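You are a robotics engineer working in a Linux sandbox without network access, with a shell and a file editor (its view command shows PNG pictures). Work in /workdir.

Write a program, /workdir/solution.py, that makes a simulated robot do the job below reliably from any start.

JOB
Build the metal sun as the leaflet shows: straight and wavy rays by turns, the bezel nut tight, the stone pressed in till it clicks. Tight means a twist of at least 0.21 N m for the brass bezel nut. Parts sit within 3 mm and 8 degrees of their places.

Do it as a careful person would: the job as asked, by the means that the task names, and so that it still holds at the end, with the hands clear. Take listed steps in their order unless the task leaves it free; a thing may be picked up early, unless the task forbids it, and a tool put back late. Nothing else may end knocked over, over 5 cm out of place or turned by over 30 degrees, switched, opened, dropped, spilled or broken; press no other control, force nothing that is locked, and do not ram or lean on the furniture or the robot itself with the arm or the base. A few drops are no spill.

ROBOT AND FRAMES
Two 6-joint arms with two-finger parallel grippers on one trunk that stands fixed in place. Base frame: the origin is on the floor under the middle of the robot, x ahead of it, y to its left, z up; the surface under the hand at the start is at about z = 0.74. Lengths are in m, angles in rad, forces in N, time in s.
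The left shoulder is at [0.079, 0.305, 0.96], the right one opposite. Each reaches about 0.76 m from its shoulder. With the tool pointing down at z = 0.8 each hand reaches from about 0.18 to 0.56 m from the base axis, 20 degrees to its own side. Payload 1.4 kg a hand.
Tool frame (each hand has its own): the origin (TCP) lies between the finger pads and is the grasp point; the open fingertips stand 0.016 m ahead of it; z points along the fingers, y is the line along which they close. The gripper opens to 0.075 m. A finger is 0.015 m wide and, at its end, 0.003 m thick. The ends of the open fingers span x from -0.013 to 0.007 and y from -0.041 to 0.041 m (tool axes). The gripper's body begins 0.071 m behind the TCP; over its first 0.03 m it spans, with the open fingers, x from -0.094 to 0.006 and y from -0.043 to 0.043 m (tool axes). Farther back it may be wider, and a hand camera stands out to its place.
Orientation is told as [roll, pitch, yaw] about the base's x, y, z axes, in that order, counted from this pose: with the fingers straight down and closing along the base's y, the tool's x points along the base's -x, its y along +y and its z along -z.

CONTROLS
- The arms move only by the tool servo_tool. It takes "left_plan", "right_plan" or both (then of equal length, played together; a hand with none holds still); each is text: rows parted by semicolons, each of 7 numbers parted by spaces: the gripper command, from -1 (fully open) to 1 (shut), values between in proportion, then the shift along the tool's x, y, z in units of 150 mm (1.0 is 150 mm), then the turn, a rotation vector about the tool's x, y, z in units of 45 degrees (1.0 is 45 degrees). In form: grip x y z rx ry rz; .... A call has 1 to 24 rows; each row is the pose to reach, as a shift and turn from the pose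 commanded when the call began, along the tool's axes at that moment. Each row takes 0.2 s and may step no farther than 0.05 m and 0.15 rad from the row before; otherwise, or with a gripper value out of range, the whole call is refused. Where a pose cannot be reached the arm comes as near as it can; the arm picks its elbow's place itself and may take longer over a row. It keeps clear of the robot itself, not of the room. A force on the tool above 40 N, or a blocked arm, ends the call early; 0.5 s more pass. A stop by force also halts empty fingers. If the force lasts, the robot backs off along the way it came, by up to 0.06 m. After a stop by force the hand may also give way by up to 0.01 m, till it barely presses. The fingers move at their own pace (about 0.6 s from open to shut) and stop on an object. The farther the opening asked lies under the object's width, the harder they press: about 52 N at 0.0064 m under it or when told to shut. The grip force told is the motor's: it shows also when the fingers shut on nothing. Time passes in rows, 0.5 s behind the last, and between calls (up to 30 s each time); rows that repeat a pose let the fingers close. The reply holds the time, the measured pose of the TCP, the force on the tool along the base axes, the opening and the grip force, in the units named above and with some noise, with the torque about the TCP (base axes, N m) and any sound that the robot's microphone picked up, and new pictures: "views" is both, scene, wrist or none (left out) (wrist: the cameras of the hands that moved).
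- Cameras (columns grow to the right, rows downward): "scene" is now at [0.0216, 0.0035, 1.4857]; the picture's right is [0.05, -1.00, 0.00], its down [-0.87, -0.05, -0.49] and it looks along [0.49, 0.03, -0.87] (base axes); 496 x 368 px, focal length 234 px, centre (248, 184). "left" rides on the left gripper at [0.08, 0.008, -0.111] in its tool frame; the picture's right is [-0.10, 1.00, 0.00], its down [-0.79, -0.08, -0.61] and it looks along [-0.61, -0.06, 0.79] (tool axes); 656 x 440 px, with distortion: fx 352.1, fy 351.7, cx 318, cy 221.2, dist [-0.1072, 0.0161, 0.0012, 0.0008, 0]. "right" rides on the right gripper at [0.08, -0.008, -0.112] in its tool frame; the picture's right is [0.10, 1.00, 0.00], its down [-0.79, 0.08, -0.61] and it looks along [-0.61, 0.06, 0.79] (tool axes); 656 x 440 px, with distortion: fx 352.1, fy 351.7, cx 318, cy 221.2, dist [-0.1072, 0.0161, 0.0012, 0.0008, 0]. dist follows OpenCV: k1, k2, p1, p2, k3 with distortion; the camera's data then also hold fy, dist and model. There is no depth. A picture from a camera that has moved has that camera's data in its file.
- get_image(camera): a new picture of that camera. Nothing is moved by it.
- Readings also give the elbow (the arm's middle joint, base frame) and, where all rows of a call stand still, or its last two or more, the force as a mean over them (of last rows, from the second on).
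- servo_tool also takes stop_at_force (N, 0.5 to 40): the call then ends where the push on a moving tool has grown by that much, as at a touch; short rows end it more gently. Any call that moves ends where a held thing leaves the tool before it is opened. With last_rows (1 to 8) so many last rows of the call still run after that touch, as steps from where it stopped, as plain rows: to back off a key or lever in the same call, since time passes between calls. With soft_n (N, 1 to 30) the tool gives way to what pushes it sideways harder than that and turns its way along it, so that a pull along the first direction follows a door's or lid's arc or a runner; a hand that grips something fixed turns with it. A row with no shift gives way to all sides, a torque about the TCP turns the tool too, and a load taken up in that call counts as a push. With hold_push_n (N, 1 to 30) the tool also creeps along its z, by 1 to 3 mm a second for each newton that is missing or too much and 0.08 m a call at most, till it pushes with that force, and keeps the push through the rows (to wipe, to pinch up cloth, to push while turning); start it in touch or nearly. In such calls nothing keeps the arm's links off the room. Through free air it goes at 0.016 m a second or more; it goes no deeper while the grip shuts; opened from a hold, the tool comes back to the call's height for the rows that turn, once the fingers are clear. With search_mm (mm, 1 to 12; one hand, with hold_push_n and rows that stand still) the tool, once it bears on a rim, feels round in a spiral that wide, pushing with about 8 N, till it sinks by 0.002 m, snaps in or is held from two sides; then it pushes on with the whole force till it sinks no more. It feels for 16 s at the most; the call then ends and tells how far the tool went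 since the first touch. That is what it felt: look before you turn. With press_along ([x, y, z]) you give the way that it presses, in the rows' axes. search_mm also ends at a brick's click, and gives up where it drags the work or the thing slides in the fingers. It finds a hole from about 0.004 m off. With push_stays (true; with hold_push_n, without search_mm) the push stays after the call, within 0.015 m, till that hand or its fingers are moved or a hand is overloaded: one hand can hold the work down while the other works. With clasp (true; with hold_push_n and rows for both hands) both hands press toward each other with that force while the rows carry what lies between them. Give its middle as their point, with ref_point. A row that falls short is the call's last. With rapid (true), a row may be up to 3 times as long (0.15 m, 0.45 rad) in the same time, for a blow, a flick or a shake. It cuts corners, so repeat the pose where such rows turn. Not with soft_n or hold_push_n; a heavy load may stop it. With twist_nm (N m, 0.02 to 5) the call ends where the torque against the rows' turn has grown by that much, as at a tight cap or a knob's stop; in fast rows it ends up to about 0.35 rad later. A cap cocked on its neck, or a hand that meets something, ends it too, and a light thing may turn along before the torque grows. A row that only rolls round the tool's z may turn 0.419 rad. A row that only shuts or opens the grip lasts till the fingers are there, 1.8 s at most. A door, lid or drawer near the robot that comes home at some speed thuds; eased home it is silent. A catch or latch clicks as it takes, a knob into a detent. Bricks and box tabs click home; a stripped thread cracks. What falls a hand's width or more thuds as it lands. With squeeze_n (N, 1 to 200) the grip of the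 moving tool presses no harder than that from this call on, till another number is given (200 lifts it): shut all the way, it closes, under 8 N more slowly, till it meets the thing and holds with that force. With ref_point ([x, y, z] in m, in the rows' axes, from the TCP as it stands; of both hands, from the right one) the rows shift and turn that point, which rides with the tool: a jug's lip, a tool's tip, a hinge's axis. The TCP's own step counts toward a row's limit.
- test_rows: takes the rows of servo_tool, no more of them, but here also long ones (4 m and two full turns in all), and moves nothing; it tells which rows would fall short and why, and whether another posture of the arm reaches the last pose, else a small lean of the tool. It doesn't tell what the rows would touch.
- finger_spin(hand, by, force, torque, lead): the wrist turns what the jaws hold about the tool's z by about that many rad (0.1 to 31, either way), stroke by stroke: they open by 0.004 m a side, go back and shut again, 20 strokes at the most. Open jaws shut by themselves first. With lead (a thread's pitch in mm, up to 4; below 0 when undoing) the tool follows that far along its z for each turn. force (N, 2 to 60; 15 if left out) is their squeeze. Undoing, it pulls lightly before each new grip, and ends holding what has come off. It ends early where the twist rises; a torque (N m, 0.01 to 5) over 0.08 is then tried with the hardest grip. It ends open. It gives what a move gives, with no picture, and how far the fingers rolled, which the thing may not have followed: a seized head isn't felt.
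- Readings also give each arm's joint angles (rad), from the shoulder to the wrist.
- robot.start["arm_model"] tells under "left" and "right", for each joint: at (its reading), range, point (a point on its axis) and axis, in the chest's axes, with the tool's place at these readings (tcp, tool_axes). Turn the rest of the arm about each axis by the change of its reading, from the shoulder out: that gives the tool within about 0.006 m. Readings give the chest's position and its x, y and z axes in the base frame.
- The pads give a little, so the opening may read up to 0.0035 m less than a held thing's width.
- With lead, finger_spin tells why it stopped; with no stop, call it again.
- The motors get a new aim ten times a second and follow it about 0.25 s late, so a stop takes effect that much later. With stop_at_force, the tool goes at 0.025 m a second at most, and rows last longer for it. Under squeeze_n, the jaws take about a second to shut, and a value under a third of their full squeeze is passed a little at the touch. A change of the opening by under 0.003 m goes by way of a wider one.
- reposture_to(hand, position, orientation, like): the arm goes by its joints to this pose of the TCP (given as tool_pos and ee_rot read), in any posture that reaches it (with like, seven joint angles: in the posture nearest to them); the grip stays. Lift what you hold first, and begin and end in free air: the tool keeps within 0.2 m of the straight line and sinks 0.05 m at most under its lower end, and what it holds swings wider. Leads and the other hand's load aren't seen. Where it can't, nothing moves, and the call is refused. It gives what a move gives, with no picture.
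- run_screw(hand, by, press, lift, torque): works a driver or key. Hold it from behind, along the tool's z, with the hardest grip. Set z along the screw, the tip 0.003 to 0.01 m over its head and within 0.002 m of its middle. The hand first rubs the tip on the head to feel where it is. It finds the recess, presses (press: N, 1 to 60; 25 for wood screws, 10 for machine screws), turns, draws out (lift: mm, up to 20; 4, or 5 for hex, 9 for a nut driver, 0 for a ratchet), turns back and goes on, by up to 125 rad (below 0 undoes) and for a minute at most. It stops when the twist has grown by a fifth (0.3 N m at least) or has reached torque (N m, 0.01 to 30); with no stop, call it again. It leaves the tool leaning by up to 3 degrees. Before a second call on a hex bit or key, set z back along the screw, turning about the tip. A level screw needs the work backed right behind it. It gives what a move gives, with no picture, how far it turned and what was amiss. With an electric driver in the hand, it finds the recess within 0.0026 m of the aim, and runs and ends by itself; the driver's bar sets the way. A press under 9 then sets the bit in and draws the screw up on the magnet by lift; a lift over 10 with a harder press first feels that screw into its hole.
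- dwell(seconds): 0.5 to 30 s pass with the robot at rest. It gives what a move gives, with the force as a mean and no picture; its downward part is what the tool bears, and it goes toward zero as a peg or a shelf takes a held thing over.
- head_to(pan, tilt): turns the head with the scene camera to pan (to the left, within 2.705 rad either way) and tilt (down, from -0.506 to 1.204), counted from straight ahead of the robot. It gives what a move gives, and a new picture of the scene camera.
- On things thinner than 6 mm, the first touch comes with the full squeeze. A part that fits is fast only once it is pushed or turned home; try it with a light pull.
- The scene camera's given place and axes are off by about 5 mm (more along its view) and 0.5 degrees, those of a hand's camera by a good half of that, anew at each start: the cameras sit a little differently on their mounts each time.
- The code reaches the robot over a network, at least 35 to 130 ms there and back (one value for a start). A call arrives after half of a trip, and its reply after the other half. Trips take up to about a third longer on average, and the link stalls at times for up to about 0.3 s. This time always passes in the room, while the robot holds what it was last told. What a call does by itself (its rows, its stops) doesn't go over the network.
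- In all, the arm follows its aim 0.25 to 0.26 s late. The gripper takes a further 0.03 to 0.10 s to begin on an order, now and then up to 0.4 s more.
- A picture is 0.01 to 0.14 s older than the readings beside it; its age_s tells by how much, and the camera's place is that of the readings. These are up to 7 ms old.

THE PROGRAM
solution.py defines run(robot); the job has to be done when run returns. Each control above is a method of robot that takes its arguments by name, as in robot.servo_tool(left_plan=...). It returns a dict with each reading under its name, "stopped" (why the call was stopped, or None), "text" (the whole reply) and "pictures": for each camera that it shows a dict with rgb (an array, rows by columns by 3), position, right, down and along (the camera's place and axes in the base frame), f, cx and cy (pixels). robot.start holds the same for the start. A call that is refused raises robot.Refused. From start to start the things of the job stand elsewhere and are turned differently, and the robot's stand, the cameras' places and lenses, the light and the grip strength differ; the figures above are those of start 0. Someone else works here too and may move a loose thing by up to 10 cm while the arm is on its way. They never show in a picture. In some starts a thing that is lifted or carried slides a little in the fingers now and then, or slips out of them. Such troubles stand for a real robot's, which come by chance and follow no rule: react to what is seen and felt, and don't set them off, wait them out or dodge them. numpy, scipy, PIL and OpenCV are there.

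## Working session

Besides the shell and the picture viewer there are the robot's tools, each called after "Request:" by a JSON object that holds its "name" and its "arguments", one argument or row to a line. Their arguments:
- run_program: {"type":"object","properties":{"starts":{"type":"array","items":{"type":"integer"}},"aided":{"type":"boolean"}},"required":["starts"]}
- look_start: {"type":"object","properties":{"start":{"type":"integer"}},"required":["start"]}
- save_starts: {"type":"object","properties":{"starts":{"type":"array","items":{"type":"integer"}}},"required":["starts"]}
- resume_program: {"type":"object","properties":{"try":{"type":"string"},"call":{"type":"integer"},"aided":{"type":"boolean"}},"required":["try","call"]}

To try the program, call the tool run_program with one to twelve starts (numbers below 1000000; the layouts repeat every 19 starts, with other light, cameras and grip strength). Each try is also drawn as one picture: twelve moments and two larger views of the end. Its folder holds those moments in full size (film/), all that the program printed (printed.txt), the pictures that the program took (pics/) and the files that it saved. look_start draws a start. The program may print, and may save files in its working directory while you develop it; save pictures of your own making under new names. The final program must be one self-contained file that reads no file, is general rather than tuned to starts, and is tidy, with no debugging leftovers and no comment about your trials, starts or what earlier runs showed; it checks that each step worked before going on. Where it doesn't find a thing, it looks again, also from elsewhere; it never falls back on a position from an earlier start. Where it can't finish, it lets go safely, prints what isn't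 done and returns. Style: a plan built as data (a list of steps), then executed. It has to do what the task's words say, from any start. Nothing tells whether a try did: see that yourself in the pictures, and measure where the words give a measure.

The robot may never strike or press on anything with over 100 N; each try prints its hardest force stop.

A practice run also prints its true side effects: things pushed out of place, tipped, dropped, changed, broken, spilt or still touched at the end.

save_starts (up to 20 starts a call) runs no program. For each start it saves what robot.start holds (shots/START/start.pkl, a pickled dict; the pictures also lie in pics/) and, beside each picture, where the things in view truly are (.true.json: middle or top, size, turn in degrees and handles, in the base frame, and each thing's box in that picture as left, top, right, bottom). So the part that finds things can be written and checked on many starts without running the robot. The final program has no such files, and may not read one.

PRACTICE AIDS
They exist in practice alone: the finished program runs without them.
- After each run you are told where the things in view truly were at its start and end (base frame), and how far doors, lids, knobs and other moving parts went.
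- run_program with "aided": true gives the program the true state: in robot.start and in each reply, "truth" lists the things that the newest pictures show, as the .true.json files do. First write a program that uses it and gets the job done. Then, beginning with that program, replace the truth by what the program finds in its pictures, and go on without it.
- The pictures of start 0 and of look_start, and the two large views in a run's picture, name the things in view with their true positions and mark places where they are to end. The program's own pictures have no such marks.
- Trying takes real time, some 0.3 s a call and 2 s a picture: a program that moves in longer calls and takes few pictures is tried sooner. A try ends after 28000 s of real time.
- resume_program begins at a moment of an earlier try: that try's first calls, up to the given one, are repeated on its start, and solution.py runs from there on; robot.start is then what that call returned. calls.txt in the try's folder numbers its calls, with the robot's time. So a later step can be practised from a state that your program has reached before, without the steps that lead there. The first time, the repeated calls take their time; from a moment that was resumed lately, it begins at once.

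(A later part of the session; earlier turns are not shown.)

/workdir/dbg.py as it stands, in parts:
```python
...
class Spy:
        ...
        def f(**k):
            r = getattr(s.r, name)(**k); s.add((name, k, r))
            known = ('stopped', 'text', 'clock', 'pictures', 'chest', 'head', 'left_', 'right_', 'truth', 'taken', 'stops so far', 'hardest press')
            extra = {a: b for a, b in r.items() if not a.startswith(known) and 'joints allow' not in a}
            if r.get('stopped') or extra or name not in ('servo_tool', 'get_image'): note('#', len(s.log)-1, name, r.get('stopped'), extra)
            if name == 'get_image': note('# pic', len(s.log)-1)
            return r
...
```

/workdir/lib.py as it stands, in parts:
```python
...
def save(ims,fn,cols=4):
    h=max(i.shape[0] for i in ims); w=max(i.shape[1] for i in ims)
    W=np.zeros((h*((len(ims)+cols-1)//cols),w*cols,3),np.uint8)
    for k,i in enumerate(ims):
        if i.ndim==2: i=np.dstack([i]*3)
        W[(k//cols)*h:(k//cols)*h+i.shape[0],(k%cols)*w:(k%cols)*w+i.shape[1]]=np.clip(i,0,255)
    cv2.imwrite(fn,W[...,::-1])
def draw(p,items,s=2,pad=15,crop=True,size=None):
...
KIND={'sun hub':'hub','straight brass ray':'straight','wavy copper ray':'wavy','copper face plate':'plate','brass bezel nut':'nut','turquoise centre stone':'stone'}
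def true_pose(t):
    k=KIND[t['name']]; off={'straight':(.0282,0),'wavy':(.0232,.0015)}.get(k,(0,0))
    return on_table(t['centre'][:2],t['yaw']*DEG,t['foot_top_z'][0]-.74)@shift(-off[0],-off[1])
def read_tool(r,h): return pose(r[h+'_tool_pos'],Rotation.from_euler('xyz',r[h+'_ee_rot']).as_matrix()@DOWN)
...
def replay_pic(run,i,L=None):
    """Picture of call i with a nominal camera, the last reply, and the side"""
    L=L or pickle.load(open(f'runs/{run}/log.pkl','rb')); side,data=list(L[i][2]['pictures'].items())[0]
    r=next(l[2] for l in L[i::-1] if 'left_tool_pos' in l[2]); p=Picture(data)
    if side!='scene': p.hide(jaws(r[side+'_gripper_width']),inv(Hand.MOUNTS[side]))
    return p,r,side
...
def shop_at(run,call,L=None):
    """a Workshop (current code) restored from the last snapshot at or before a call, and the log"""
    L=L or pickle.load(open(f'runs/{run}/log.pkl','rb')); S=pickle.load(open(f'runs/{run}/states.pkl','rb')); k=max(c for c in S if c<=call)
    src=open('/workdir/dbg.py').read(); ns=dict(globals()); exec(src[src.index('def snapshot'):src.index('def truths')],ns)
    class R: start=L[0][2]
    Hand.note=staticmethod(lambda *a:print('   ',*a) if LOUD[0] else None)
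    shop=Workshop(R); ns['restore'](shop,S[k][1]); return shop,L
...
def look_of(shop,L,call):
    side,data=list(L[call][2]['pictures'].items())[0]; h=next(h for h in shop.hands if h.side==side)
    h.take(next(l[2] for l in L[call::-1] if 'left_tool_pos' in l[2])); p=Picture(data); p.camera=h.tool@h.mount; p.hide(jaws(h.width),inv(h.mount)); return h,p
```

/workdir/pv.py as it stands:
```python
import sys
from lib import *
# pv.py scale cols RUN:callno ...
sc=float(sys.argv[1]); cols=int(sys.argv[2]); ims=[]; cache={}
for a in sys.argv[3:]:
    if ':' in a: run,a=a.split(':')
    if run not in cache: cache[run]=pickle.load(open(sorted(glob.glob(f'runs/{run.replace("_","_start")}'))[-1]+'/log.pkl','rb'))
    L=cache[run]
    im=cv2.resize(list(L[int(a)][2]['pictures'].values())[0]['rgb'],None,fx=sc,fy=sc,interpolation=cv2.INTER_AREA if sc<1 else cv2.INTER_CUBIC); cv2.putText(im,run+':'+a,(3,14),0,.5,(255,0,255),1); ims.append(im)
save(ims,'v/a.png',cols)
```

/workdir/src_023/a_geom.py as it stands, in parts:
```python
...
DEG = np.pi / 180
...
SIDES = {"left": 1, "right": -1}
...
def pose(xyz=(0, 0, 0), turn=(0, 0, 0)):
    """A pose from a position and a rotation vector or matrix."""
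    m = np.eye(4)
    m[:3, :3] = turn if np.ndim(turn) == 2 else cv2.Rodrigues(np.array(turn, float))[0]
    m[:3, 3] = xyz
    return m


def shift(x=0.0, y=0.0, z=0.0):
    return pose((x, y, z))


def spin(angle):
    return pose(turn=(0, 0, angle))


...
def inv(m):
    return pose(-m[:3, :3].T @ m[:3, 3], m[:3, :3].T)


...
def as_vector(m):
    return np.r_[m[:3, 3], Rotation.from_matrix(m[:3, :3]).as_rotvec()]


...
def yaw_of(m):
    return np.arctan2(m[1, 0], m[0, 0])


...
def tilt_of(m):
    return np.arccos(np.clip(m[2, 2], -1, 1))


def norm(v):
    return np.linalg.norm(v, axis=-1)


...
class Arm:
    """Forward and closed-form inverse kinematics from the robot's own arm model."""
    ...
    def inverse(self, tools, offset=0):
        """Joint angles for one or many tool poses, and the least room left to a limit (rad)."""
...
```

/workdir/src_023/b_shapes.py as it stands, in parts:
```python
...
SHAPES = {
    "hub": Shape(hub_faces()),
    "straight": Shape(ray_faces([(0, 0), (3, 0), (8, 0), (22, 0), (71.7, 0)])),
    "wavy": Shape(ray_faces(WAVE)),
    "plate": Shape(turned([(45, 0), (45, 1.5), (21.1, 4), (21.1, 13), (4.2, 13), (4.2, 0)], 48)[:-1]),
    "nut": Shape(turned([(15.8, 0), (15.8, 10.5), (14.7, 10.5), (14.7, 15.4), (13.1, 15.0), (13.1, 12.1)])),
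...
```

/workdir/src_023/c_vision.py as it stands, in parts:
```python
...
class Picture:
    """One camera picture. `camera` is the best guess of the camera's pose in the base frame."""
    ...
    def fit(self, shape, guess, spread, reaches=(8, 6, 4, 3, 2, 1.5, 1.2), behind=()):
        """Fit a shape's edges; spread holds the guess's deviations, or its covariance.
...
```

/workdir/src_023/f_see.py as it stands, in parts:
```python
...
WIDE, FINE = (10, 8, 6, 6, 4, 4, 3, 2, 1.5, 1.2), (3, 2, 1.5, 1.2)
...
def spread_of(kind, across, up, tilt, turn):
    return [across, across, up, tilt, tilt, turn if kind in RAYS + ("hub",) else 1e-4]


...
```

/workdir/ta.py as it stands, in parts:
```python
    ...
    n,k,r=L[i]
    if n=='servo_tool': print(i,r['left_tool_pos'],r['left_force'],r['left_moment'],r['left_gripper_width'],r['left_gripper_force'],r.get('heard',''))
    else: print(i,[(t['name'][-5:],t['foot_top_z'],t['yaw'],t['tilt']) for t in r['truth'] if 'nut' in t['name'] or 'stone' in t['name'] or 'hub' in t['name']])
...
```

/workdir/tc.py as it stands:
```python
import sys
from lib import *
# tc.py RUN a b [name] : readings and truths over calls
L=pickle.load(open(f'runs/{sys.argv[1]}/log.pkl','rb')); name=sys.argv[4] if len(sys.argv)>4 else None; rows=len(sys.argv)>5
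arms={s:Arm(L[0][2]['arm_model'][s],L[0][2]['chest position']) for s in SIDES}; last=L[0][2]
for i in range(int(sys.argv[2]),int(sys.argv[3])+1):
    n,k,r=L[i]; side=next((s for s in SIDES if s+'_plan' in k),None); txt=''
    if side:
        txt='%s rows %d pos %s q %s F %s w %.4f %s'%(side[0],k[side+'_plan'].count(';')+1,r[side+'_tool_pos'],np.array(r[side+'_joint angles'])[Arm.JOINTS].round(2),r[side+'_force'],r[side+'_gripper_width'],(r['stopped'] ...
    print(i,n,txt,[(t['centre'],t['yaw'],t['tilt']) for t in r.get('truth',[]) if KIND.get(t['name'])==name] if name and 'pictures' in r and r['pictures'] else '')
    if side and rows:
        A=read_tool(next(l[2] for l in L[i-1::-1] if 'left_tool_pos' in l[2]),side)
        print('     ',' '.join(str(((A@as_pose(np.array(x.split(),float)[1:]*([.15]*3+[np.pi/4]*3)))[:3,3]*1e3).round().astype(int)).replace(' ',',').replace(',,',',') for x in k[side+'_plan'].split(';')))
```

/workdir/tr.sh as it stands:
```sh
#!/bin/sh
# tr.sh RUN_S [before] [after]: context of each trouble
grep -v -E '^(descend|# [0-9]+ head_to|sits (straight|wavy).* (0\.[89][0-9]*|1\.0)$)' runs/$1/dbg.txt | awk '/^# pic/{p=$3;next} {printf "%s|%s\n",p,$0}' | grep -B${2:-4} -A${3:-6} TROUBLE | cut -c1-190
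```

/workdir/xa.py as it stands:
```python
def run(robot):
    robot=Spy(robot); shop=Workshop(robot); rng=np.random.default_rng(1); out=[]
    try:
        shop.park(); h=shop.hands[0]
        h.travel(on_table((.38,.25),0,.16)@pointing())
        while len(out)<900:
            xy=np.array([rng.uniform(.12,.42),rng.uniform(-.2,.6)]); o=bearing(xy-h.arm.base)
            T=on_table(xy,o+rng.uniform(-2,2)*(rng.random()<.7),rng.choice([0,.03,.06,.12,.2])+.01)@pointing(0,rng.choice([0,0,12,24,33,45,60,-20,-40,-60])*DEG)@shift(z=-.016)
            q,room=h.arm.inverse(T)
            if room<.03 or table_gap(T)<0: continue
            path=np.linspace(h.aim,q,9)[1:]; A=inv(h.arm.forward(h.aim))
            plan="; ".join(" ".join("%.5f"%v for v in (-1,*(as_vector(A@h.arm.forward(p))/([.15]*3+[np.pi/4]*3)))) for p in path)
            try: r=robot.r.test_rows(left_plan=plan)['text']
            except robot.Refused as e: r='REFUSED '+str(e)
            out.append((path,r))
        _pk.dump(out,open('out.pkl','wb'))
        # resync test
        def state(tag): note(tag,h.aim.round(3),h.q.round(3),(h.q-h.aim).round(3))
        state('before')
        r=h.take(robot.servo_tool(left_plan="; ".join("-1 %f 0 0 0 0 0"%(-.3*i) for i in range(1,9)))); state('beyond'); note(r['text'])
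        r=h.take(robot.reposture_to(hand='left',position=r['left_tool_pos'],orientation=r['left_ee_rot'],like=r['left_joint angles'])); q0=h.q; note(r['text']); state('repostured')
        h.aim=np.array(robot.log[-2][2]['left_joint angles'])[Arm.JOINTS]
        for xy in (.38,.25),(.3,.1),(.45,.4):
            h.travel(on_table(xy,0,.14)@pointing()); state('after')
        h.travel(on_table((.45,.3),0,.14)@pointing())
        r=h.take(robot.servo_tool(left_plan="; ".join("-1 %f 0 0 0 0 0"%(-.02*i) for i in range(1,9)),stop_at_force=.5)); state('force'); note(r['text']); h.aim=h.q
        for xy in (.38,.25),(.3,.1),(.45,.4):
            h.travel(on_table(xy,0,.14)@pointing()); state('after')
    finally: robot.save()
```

```bash
cd /workdir; sh tr.sh 023_start29 7 3 | cut -c1-200; echo; sh tr.sh 023_start30 5 1 | cut -c1-200
```

```text
135|SUNK 0 0 9.6 9.6 [0.2, -1.2, 3.4]
140|sun [ 0.1 -2.2  0.9  0.4  0.2 -0. ] 0.95 1693
142|sun [-0.2  1.7  0.6 -0.1 -0.3  0.1] 0.98 2058
142|===== put a straight ray into pocket 5 142
142|survey 11 [11.5  1.5] []
146|measure l straight [583.1 227.6 713.3  -0.    0.2  57. ] 0.85
146|# 147 servo_tool stopped in row 10 (left hand): the force on the tool passed its limit at 40 N (the readings are from after the stop); the commanded pose is now the measured one {}
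146|TROUBLE the left arm was stopped in row 10 (left hand): the force on the tool passed its limit at 40 N (the readings are from after the stop); the commanded pose is now the measured one
146|===== put a straight ray into pocket 5 147
146|survey 11 [11.4  1.1] []
152|measure l straight [614.4 220.7 739.8   0.    0.   56.9] 0.91
155|measure l straight [617.8 216.9 740.3   0.    0.   56.7] 0.93
155|# 157 servo_tool None {'left hand out of reach, approached as far as the arm can': "row 7 (row 7: the arm can't take that pose from this posture; short by 0.003 m and 0.0 rad)"}
155|# 158 reposture_to None {}
155|take l straight 33 0.0 0.018 0.0172
155|# 162 servo_tool stopped in row 14 (left hand): the force on the tool passed its limit at 40 N (the readings are from after the stop); the commanded pose is now the measured one {}
155|TROUBLE the left arm was stopped in row 14 (left hand): the force on the tool passed its limit at 40 N (the readings are from after the stop); the commanded pose is now the measured one
155|===== put a straight ray into pocket 5 162
155|put away straight 0 [435. 140. 740.   0.   0.  40.]
169|measure l straight [439.6 136.9 740.   -0.    0.1  39.3] 0.97
--
500|===== put the face plate on 500
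500|survey 4 [10.   1.3] []
504|measure l plate [580.7 470.2 719.3  -0.1   0.4  -0. ] 0.56
504|# 505 servo_tool None {'left hand out of reach, approached as far as the arm can': "row 2 (row 2: the arm can't take that pose from this posture; short by 0.003 m and 0.035 rad)"}
504|# 506 reposture_to None {}
507|measure l plate [585.5 471.3 724.1  -0.2   0.3  -0. ] 0.66
507|take l plate 24 0.0 0.0422 0.0
507|TROUBLE the fingers didn't close on the face plate
507|===== put the face plate on 512
507|survey 4 [10.   1.3] ['plate']
520|astray? plate 51 0.36 [651. 493. 741.] 0 | 51 0.36 [651. 493. 741.] 0 | 51 0.36 [651. 493. 741.] 0 | 51 0.36 [651. 493. 741.] 0

111|sun [ 0.1  0.4  0.1 -0.2  0.  -0. ] 0.98 2263
111|===== put a straight ray into pocket 5 111
111|survey 12 [7.7 7.2] []
116|measure r straight [ 554.6 -325.   741.2   -0.1    0.1   93.8] 0.88
116|take r straight 0 0.0 0.018 0.0
116|TROUBLE the fingers didn't close on the straight ray
116|===== put a straight ray into pocket 5 118
116|survey 12 [8.  8.2] ['straight']
127|astray? straight 575 0.98 [ 555. -326.  743.] 1 | 573 0.98 [ 555. -328.  742.] 1 | 344 0.86 [ 555. -326.  751.] 177 | 344 0.84 [ 554. -328.  750.] 178
127|ADOPT straight [ 555.1 -325.8  742.8   -1.7    0.8   92.5] 2  
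130|measure r straight [ 555.5 -327.3  741.1   -0.1    0.1   92.7] 0.79
130|take r straight 0 0.0 0.018 0.0
130|TROUBLE the fingers didn't close on the straight ray
130|===== put a straight ray into pocket 5 132
--
185|SUNK 0 0 8.9 7.1 [-0.9, -1.2, 7.7]
190|sun [-0.6  0.7  0.2 -0.   0.3  0.1] 0.93 2445
190|sits straight [-0.4  1.1 -0.2 -0.1  0.1  0.7] 0.46
192|sun [ 2.2 -0.6  0.7 -0.2 -0.2 -0.4] 0.87 2336
192|sits straight [-0.6  1.   0.3 -0.1 -0.3 -0.1] 0.3
192|TROUBLE not seated: straight ray
192|===== put a straight ray into pocket 7 192
--
258|===== put a straight ray into pocket 9 258
258|survey 10 [7.6 7.8] []
262|measure r straight [376.3  97.  740.4   0.   -0.   -7.4] 0.99
262|take r straight 12 0.0 0.018 0.0171
268|held straight [-0.6 -0.7  0.1  0.5  0.8  3.4] 0.32 91 116
268|TROUBLE the straight ray isn't seen between the fingers
268|===== put a straight ray into pocket 9 268
--
297|sun [ 0.3 -1.1 -0.2 -0.1  0.4 -0.4] 0.97 3045
297|===== put a wavy ray into pocket 2 297
297|survey 9 [7.7 6.7] []
302|measure r wavy [ 475.5 -196.4  740.1   -0.    -0.1   73.7] 0.96
302|take r wavy 0 0.0 0.02 0.0
302|TROUBLE the fingers didn't close on the wavy ray
302|===== put a wavy ray into pocket 2 304
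--
503|sits plate [-0.   0.   0.3  0.1  0.7  0. ] 0.67
503|===== start the bezel nut on the stud 503
503|survey 3 [8.7 3.3] []
507|measure r nut [ 297.7 -363.2  742.6   -0.    -0.     0.1] 0.97
507|# 509 servo_tool stopped in row 1 (right hand): the force on the tool passed its limit at 40 N (the readings are from after the stop); the commanded pose is now the measured one {}
507|TROUBLE the right arm was stopped in row 1 (right hand): the force on the tool passed its limit at 40 N (the readings are from after the stop); the commanded pose is now the measured one
507|===== start the bezel nut on the stud 509
--
654|sits nut [-0.  -0.   1.   0.5 -1.   0. ] 0.92
654|===== set the stone on the bezel 654
654|survey 2 [8.7 3.3] []
658|measure r stone [ 412.8 -268.6  739.    -0.1   -0.    -0. ] 0.95
658|take r stone 0 0.0 0.026 0.0
658|TROUBLE the fingers didn't close on the stone
658|===== set the stone on the bezel 662
```

```bash
cd /workdir && ./py tc.py 023_start29 144 163 straight | cut -c1-330; ./py tc.py 023_start29 503 512 plate | cut -c1-250; ./py pv.py 0.7 3 023_29:146 152 155 504 507 520
```

```text
144 head_to  [([0.362, 0.295, 0.745], 52.0, 0), ([0.48, -0.412, 0.745], -29.0, 0), ([0.611, 0.242, 0.745], 57.0, 0), ([0.468, -0.323, 0.745], 43.0, 0), ([0.463, 0.278, 0.745], -1.0, 0)]
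145 servo_tool l rows 17 pos [0.5979, 0.2339, 0.773] q [0.21 1.33 0.52 1.17 2.09 1.16] F [4.7, -0.7, 0.4] w 0.0360  
146 get_image  [([0.362, 0.295, 0.745], 52.0, 0), ([0.48, -0.412, 0.745], -29.0, 0), ([0.611, 0.242, 0.745], 57.0, 0), ([0.468, -0.323, 0.745], 43.0, 0), ([0.463, 0.278, 0.745], -1.0, 0)]
147 servo_tool l rows 10 pos [0.5659, 0.2373, 0.7681] q [0.17 1.14 0.9  1.   1.94 1.13] F [-5.3, 0.8, -1.2] w 0.0360 stopped in row 10 (left hand): the force on the tool passed  
148 servo_tool l rows 17 pos [0.1656, 0.4128, 0.9432] q [-0.87 -0.23  2.18  1.24  1.53  0.02] F [1.6, 0.8, -1.5] w 0.0360  
149 head_to  [([0.362, 0.295, 0.745], 52.0, 0), ([0.48, -0.412, 0.745], -29.0, 0), ([0.611, 0.242, 0.745], 57.0, 0), ([0.468, -0.323, 0.745], 43.0, 0), ([0.463, 0.278, 0.745], -1.0, 0)]
150 servo_tool l rows 24 pos [0.4436, 0.2989, 0.8526] q [ 0.09  0.62  1.52  1.03  1.53 -1.04] F [-3.3, 0.5, 0.4] w 0.0360  
151 servo_tool l rows 16 pos [0.5861, 0.2433, 0.7633] q [ 0.18  1.26  0.7   1.22  1.56 -1.95] F [-1.5, 1.5, 0.6] w 0.0360  
152 get_image  [([0.362, 0.295, 0.745], 52.0, 0), ([0.48, -0.412, 0.745], -29.0, 0), ([0.611, 0.242, 0.745], 57.0, 0), ([0.468, -0.323, 0.745], 43.0, 0), ([0.463, 0.278, 0.745], -1.0, 0)]
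153 servo_tool l rows 24 pos [0.5803, 0.2417, 0.8016] q [0.2  1.32 0.43 1.24 1.96 0.4 ] F [2.6, 0.3, -0.6] w 0.0360  
154 servo_tool l rows 9 pos [0.6176, 0.2283, 0.7993] q [0.22 1.31 0.47 1.15 2.09 1.15] F [-6.7, 2.3, -0.2] w 0.0360  
155 get_image  [([0.362, 0.295, 0.745], 52.0, 0), ([0.48, -0.412, 0.745], -29.0, 0), ([0.611, 0.242, 0.745], 57.0, 0), ([0.468, -0.323, 0.745], 43.0, 0), ([0.463, 0.278, 0.745], -1.0, 0)]
156 servo_tool l rows 10 pos [0.622, 0.2257, 0.7588] q [0.22 1.46 0.33 1.15 2.1  1.16] F [-3.8, 1.4, -0.4] w 0.0360  
157 servo_tool l rows 9 pos [0.6146, 0.2267, 0.7599] q [0.22 1.43 0.38 1.16 2.09 1.16] F [-0.6, 0.7, 0.4] w 0.0360  
158 reposture_to  
159 servo_tool l rows 9 pos [0.6075, 0.2275, 0.7539] q [0.22 1.45 0.35 1.2  2.1  1.16] F [-0.3, -0.5, 3.2] w 0.0359  
160 servo_tool l rows 3 pos [0.6083, 0.2266, 0.7533] q [0.22 1.47 0.33 1.21 2.1  1.16] F [-3.7, 1.5, 2.1] w 0.0172  
161 servo_tool l rows 3 pos [0.6004, 0.2276, 0.7587] q [0.22 1.41 0.43 1.19 2.1  1.16] F [-2.0, 1.0, -1.9] w 0.0172  
162 servo_tool l rows 18 pos [0.4421, 0.1352, 0.8069] q [0.47 0.44 2.1  0.02 1.78 0.23] F [-3.7, 1.8, 0.3] w 0.0172 stopped in row 14 (left hand): the force on the tool passed  
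163 servo_tool l rows 3 pos [0.437, 0.137, 0.8043] q [0.47 0.44 2.1  0.04 1.78 0.23] F [-3.5, 1.3, -0.7] w 0.0172  
503 servo_tool l rows 16 pos [0.5938, 0.4585, 0.7743] q [-0.29  1.29  0.58  0.96  1.56  0.02] F [8.2, 2.9, 0.3] w 0.0602  
504 get_image  [([0.59, 0.469, 0.747], 53.0, 0)]
505 servo_tool l rows 11 pos [0.5943, 0.4575, 0.7856] q [-0.29  1.42  0.27  1.16  1.56  0.02] F [1.1, 0.6, -0.4] w 0.0602  
506 reposture_to  
507 get_image  [([0.59, 0.469, 0.747], 53.0, 0)]
508 servo_tool l rows 15 pos [0.5748, 0.4563, 0.786] q [-0.3   1.03  1.06  0.67  1.57  0.02] F [-11.5, -4.3, 17.3] w 0.0598  
509 servo_tool l rows 10 pos [0.5353, 0.4447, 0.7524] q [-0.3   1.1   1.05  0.79  1.58  0.04] F [-12.2, -6.3, 19.6] w 0.0598  
510 servo_tool l rows 10 pos [0.5826, 0.4617, 0.75] q [-0.3   1.12  1.04  0.58  1.57  0.02] F [-5.2, -0.7, 10.3] w 0.0602  
511 servo_tool l rows 5 pos [0.5825, 0.462, 0.7495] q [-0.3   1.12  1.04  0.58  1.57  0.02] F [-8.8, -1.8, 14.1] w 0.0602  
512 servo_tool l rows 3 pos [0.5919, 0.4659, 0.7516] q [-0.3   1.12  1.03  0.55  1.57  0.02] F [-6.5, -1.6, 12.1] w 0.0000  
```

View /workdir/v/a.png

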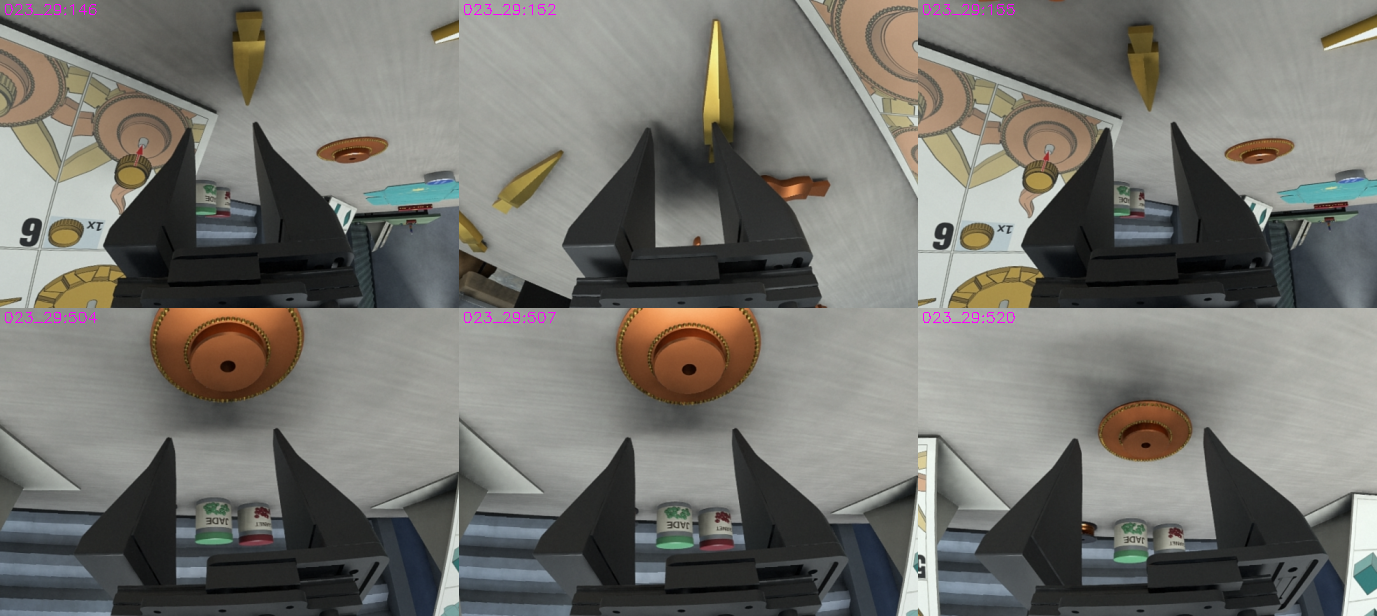

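```bash
cd /workdir && cat > /tmp/s11.py <<'EOF'
from lib import *
R=[]
for run in sorted(glob.glob('runs/023_*')):
    L=pickle.load(open(f'{run}/log.pkl','rb'))
    cam=lambda d: pose(d['position'],Rotation.from_matrix(np.transpose([d['right'],d['down'],d['along']])).as_matrix())
    M={s:inv(read_tool(L[0][2],s))@cam(L[0][2]['pictures'][s]) for s in SIDES}
    if run.endswith('19'): print([ (k,v) for k,v in L[[i for i,l in enumerate(L) if l[0]=='get_image'][0]][2].items() if k not in('pictures','truth')], {k:v for k,v in L[0][2]['pictures']['left'].items() if k!='rgb'})
    for i,(n,k,r) in enumerate(L):
        if 'left_tool_pos' in r and n!='get_image': last=r
        if n=='get_image':
            s=k['camera']; T=cam(r['pictures'][s])@inv(M[s]); d=as_vector(inv(read_tool(last,s))@T); q=np.array(last[s+'_joint angles'])[Arm.JOINTS]
            R.append((norm(d[:3])*1e3,norm(d[3:])/DEG,q[2],int(run.split('start')[1]),i,(T[2,3]-last[s+'_tool_pos'][2])*1e3))
    del L
R=np.array(R); print(len(R),np.percentile(R[:,0],[50,80,90,95,99,100]),np.percentile(R[:,1],[50,90,99,100]))
for lo,hi in ((0,.6),(.6,.8),(.8,1.1),(1.1,1.5),(1.5,3)):
    k=(R[:,2]>=lo)&(R[:,2]<hi); print(lo,hi,k.sum(),np.percentile(R[k,0],[50,90,99,100]))
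print(R[np.argsort(-R[:,0])[:20]])
EOF
./py /tmp/s11.py
```

```text
[('stopped', None), ('text', 'taken'), ('taken', '')] {'position': array([0.227, 0.391, 1.067]), 'right': array([0.092, 0.996, 0.021]), 'down': array([ 0.798, -0.086,  0.596]), 'along': array([ 0.596, -0.038, -0.802]), 'f': 352.1, 'cx': 318.0, 'cy': 221.2, 'fy': 351.7, 'dist': array([-0.107,  0.016,  0.001,  0.001,  0.   ]), 'model': 'radial', 'age_s': 0.022}
1874 [0.815 1.192 1.432 1.648 2.043 5.284] [0.092 0.171 0.298 1.123]
0 0.6 24 [1.061 2.394 4.704 5.284]
0.6 0.8 89 [0.792 1.53  2.561 2.814]
0.8 1.1 326 [0.689 1.257 1.803 2.426]
1.1 1.5 524 [0.815 1.438 1.939 2.143]
1.5 3 911 [0.874 1.453 2.019 2.527]
[[  5.284   1.123   0.293  29.    507.      2.828]
 [  2.814   0.372   0.614  25.    323.     -0.723]
 [  2.761   0.559   0.492  26.    115.      1.489]
 [  2.665   0.419   0.522  27.    511.      1.452]
 [  2.527   0.352   1.951  19.    113.     -0.261]
 [  2.527   0.421   0.696  29.     36.     -1.816]
 [  2.426   0.269   0.892  19.    324.     -0.236]
 [  2.385   0.199   0.621  35.    243.     -1.045]
 [  2.282   0.195   0.649  19.     50.     -0.627]
 [  2.28    0.227   1.676  25.    164.     -0.559]
 [  2.197   0.214   1.936  19.    108.     -0.157]
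 [  2.188   0.154   0.74   19.    181.     -0.174]
 [  2.172   0.225   0.803  19.    407.     -0.228]
 [  2.166   0.248   1.991  31.    189.     -1.097]
 [  2.143   0.099   1.34   33.    236.     -0.697]
 [  2.103   0.079   1.817  33.    599.      0.008]
 [  2.102   0.138   1.73   25.     73.      0.278]
 [  2.082   0.167   1.417  33.    906.      0.353]
 [  2.049   0.283   1.59   19.    525.      0.333]
 [  2.041   0.192   1.408  19.    393.     -0.133]]
```

```bash
cd /workdir && cat > /tmp/s12.py <<'EOF'
from lib import *
run='023_start29'; L=pickle.load(open(f'runs/{run}/log.pkl','rb')); ims=[]
for c,kind,xy in ((146,'straight',(.611,.242)),(152,'straight',(.611,.242)),(155,'straight',(.611,.242)),(504,'plate',(.59,.469)),(507,'plate',(.59,.469))):
    shop,_=shop_at(run,c,L); h,p=look_of(shop,L,c); read=Picture(L[c][2]['pictures']['left']).camera
    t=min((t for t in L[c][2]['truth'] if KIND.get(t['name'])==kind),key=lambda t:norm(np.subtract(t['centre'][:2],xy))); T=true_pose(t); sh=SHAPES[kind]
    best=max((p.fit(sh,inv(p.camera)@shift(x,y,z)@T,spread_of(kind,.01,.01,.05,.1),WIDE) for x in np.arange(-4,5)*.008 for y in (-.01,0,.01) for z in (-.03,-.02,-.01,0,.01)),key=lambda f:f.merit)
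    print(c,'age',L[c][2]['pictures']['left']['age_s'],'seen-true',((p.camera@best.pose-T)[:3,3]*1e3).round(1),'tilt',round(tilt_of(p.camera@best.pose)/DEG,1),round(best.share,2),'calibrated cam',(p.camera[:3,3]*1e3).round(),'read cam',(read[:3,3]*1e3).round(), 'clock',L[c-1][2].get('clock'),L[c+1][2].get('clock'))
    ims.append(draw(p,[(sh,best.pose),(sh,inv(p.camera)@T)],crop=False,s=.8))
save(ims,'v/a.png',3)
EOF
./py /tmp/s12.py;  ./py tc.py 023_start29 145 147 x rows | cut -c1-420
```

```text
146 age 0.026 seen-true [-13.5   8.1 -25.4] tilt 4.8 0.95 calibrated cam [539. 131. 826.] read cam [528. 130. 829.] clock 304.1 308.1
152 age 0.045 seen-true [18.4  2.2 -1.1] tilt 0.4 0.91 calibrated cam [649. 306. 876.] read cam [639. 307. 873.] clock 323.3 330.1
155 age 0.048 seen-true [26.6 -1.2  1.4] tilt 0.3 0.93 calibrated cam [553. 125. 848.] read cam [541. 126. 851.] clock 332.6 335.8
504 age 0.044 seen-true [ -9.8   1.1 -20.5] tilt 3.5 0.78 calibrated cam [493. 445. 850.] read cam [486. 433. 854.] clock 1067.5 1070.3
507 age 0.048 seen-true [-21.   -2.2 -35.7] tilt 6.3 0.81 calibrated cam [487. 442. 848.] read cam [483. 432. 857.] clock 1071.2 1075.8
145 servo_tool l rows 17 pos [0.5979, 0.2339, 0.773] q [0.21 1.33 0.52 1.17 2.09 1.16] F [4.7, -0.7, 0.4] w 0.0360  
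      [189,405,934] [223,396,927] [253,383,917] [283,370,907] [312,358,897] [342,345,886] [372,332,876] [401,320,866] [431,307,856] [455,295,846] [484,283,836] [514,271,825] [543,259,815] [573,247,805] [602,235,794] [603,234,774] [603,234,774]
146 get_image  []
147 servo_tool l rows 10 pos [0.5659, 0.2373, 0.7681] q [0.17 1.14 0.9  1.   1.94 1.13] F [-5.3, 0.8, -1.2] w 0.0360 stopped in row 10 (left hand): the force on the tool passed  
      [596,235,795] [591,236,794] [592,237,804] [586,238,805] [580,238,805] [574,239,806] [568,240,777] [567,240,763] [567,240,748] [567,240,748]
```

View /workdir/v/a.png

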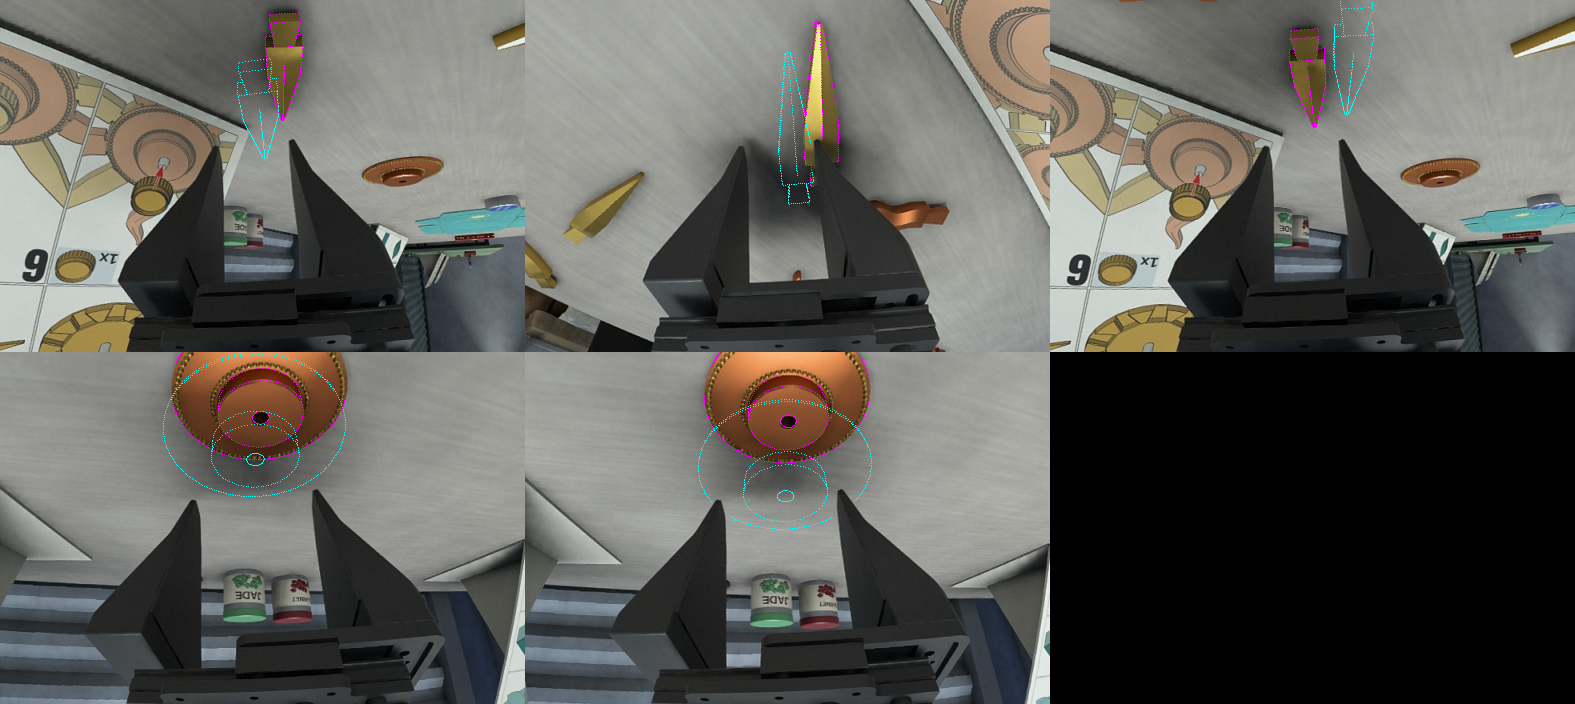

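```bash
cd /workdir && cat > /tmp/s12.py <<'EOF'
from lib import *
run='023_start29'; L=pickle.load(open(f'runs/{run}/log.pkl','rb')); ims=[]
for c,kind,xy in ((146,'straight',(.611,.242)),(152,'straight',(.611,.242)),(155,'straight',(.611,.242)),(504,'plate',(.59,.469)),(507,'plate',(.59,.469)),(518,'plate',(.59,.469)),(520,'plate',(.59,.469))):
    shop,_=shop_at(run,c,L); h,p=look_of(shop,L,c)
    t=min((t for t in L[c][2]['truth'] if KIND.get(t['name'])==kind),key=lambda t:norm(np.subtract(t['centre'][:2],xy))); T=true_pose(t); sh=SHAPES[kind]
    best=max((p.fit(sh,inv(p.camera)@shift(x,y,z)@T,spread_of(kind,.01,.01,.05,.1),WIDE) for x in np.arange(-4,5)*.008 for y in (-.01,0,.01) for z in (-.03,-.02,-.01,0,.01)),key=lambda f:f.merit)
    W=best.pose
    if kind=='plate': W=W@spin(yaw_of(T)-yaw_of(p.camera@W))
    tool=T@inv(W)@inv(h.mount); q=h.arm.inverse(tool)[0]
    r=next(l[2] for l in L[c::-1] if 'left_tool_pos' in l[2])
    print(c,t['centre'],'true tool',(tool[:3,3]*1e3).round(),'read',r['left_tool_pos'],'q',h.q,'true-read mrad',((q-h.q)*1e3).round(),'pitch',round((q-h.q)[1:4].sum()*1e3),r['left_force'],r['left_moment'],r['left_elbow'],r['left_joint angles'][2])
EOF
./py /tmp/s12.py; grep -n "measure l" runs/023_start29/dbg.txt | cut -c1-100 | head -40
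```

```text
146 [0.611, 0.242, 0.745] true tool [621. 226. 803.] read [0.5979, 0.2339, 0.773] q [0.209 1.333 0.52  1.168 2.089 1.159] true-read mrad [  11. -132.  163. -178.   19.   -4.] pitch -147 [4.7, -0.7, 0.4] [-0.02, 0.1, -0.02] [0.3301, 0.242, 1.0219] 0.0
152 [0.611, 0.242, 0.745] true tool [582. 241. 767.] read [0.5861, 0.2433, 0.7633] q [ 0.182  1.257  0.703  1.222  1.562 -1.953] true-read mrad [  12. -135.  262. -198.   17.    3.] pitch -71 [-1.5, 1.5, 0.6] [0.0, 0.02, 0.02] [0.327, 0.251, 1.0421] 0.0
155 [0.611, 0.242, 0.745] true tool [605. 228. 802.] read [0.6176, 0.2283, 0.7993] q [0.215 1.309 0.473 1.147 2.093 1.154] true-read mrad [   7. -237.  470. -300.   12.   -4.] pitch -68 [-6.7, 2.3, -0.2] [-0.01, -0.01, -0.02] [0.329, 0.242, 1.0281] 0.0
504 [0.59, 0.469, 0.747] true tool [612. 469. 801.] read [0.5938, 0.4585, 0.7743] q [-0.293  1.293  0.578  0.96   1.564  0.024] true-read mrad [  -4. -117.  156. -171.    8.  -16.] pitch -132 [8.2, 2.9, 0.3] [-0.02, 0.11, 0.02] [0.322, 0.3791, 1.032] 0.0
507 [0.59, 0.469, 0.747] true tool [608. 466. 805.] read [0.5815, 0.4543, 0.7654] q [-0.291  1.449  0.293  1.176  1.564  0.024] true-read mrad [  -4. -245.  360. -296.    8.  -14.] pitch -182 [2.5, 1.2, -1.3] [-0.05, 0.05, -0.02] [0.3301, 0.3808, 0.9919] 0.0
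518 [0.636, 0.483, 0.747] true tool [576. 462. 840.] read [0.5687, 0.4539, 0.8264] q [-0.297  1.138  0.675  1.066  1.569  0.03 ] true-read mrad [  -8. -130.  211. -188.    1.  -18.] pitch -106 [6.2, 1.8, 1.5] [-0.04, 0.06, 0.02] [0.3079, 0.3761, 1.0709] 0.0
520 [0.636, 0.483, 0.747] true tool [567. 460. 814.] read [0.569, 0.4574, 0.8111] q [-0.3    1.119  0.777  0.967  1.578  0.024] true-read mrad [  -4. -112.  211. -168.    2.  -15.] pitch -69 [3.8, 0.5, 1.3] [-0.04, -0.01, 0.04] [0.3059, 0.376, 1.075] 0.0
18:measure l hub [612.5  27.9 740.1   0.1   0.1  30.1] 0.97
20:measure l wavy [479.6 111.6 740.4  -0.    0.   21.8] 0.97
22:measure l wavy [644.8 137.2 740.4   0.   -0.1 140.3] 0.96
24:measure l straight [612.9 223.3 740.3   0.    0.   57.3] 0.98
26:measure l straight [448.4 280.9 740.    0.    0.1  -0.8] 0.88
28:measure l straight [359.7 276.3 739.4  -0.    0.   51.9] 0.84
30:measure l plate [605.4 474.7 739.4   0.1   0.2  -0.1] 0.89
145:measure l straight [583.1 227.6 713.3  -0.    0.2  57. ] 0.85
152:measure l straight [614.4 220.7 739.8   0.    0.   56.9] 0.91
154:measure l straight [617.8 216.9 740.3   0.    0.   56.7] 0.93
166:measure l straight [439.6 136.9 740.   -0.    0.1  39.3] 0.97
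170:measure l straight [439.  137.5 740.1  -0.    0.   39.1] 0.99
176:measure l straight [413.5  36.5 741.6  -0.   -0.  -60.4] 0.9
220:measure l straight [444.9 280.8 740.7  -0.    0.1  12.6] 0.98
222:measure l straight [444.7 282.2 739.   -0.    0.1  13. ] 0.99
228:measure l straight [414.3  36.6 740.9  -0.    0.1 -40.9] 0.99
274:measure l straight [351.7 274.4 740.2  -0.    0.   51.2] 0.87
280:measure l straight [414.3  35.9 740.5   0.    0.  -60.3] 0.88
493:measure l wavy [477.9 111.3 740.4  -0.    0.   21. ] 0.96
499:measure l wavy [435.6 -67.  740.9  -0.    0.   63.2] 0.99
562:measure l wavy [644.4 137.2 739.4  -0.1   0.  139.5] 0.95
568:measure l wavy [ 472.8 -103.5  740.5   -0.1    0.1  121.3] 0.95
628:measure l plate [580.7 470.2 719.3  -0.1   0.4  -0. ] 0.56
632:measure l plate [585.5 471.3 724.1  -0.2   0.3  -0. ] 0.66
649:measure l plate [653.1 496.  739.8   0.2  -0.2  -0. ] 0.84
655:measure l plate [ 449.5 -118.   740.8   -0.5    0.1   -0. ] 0.81
```

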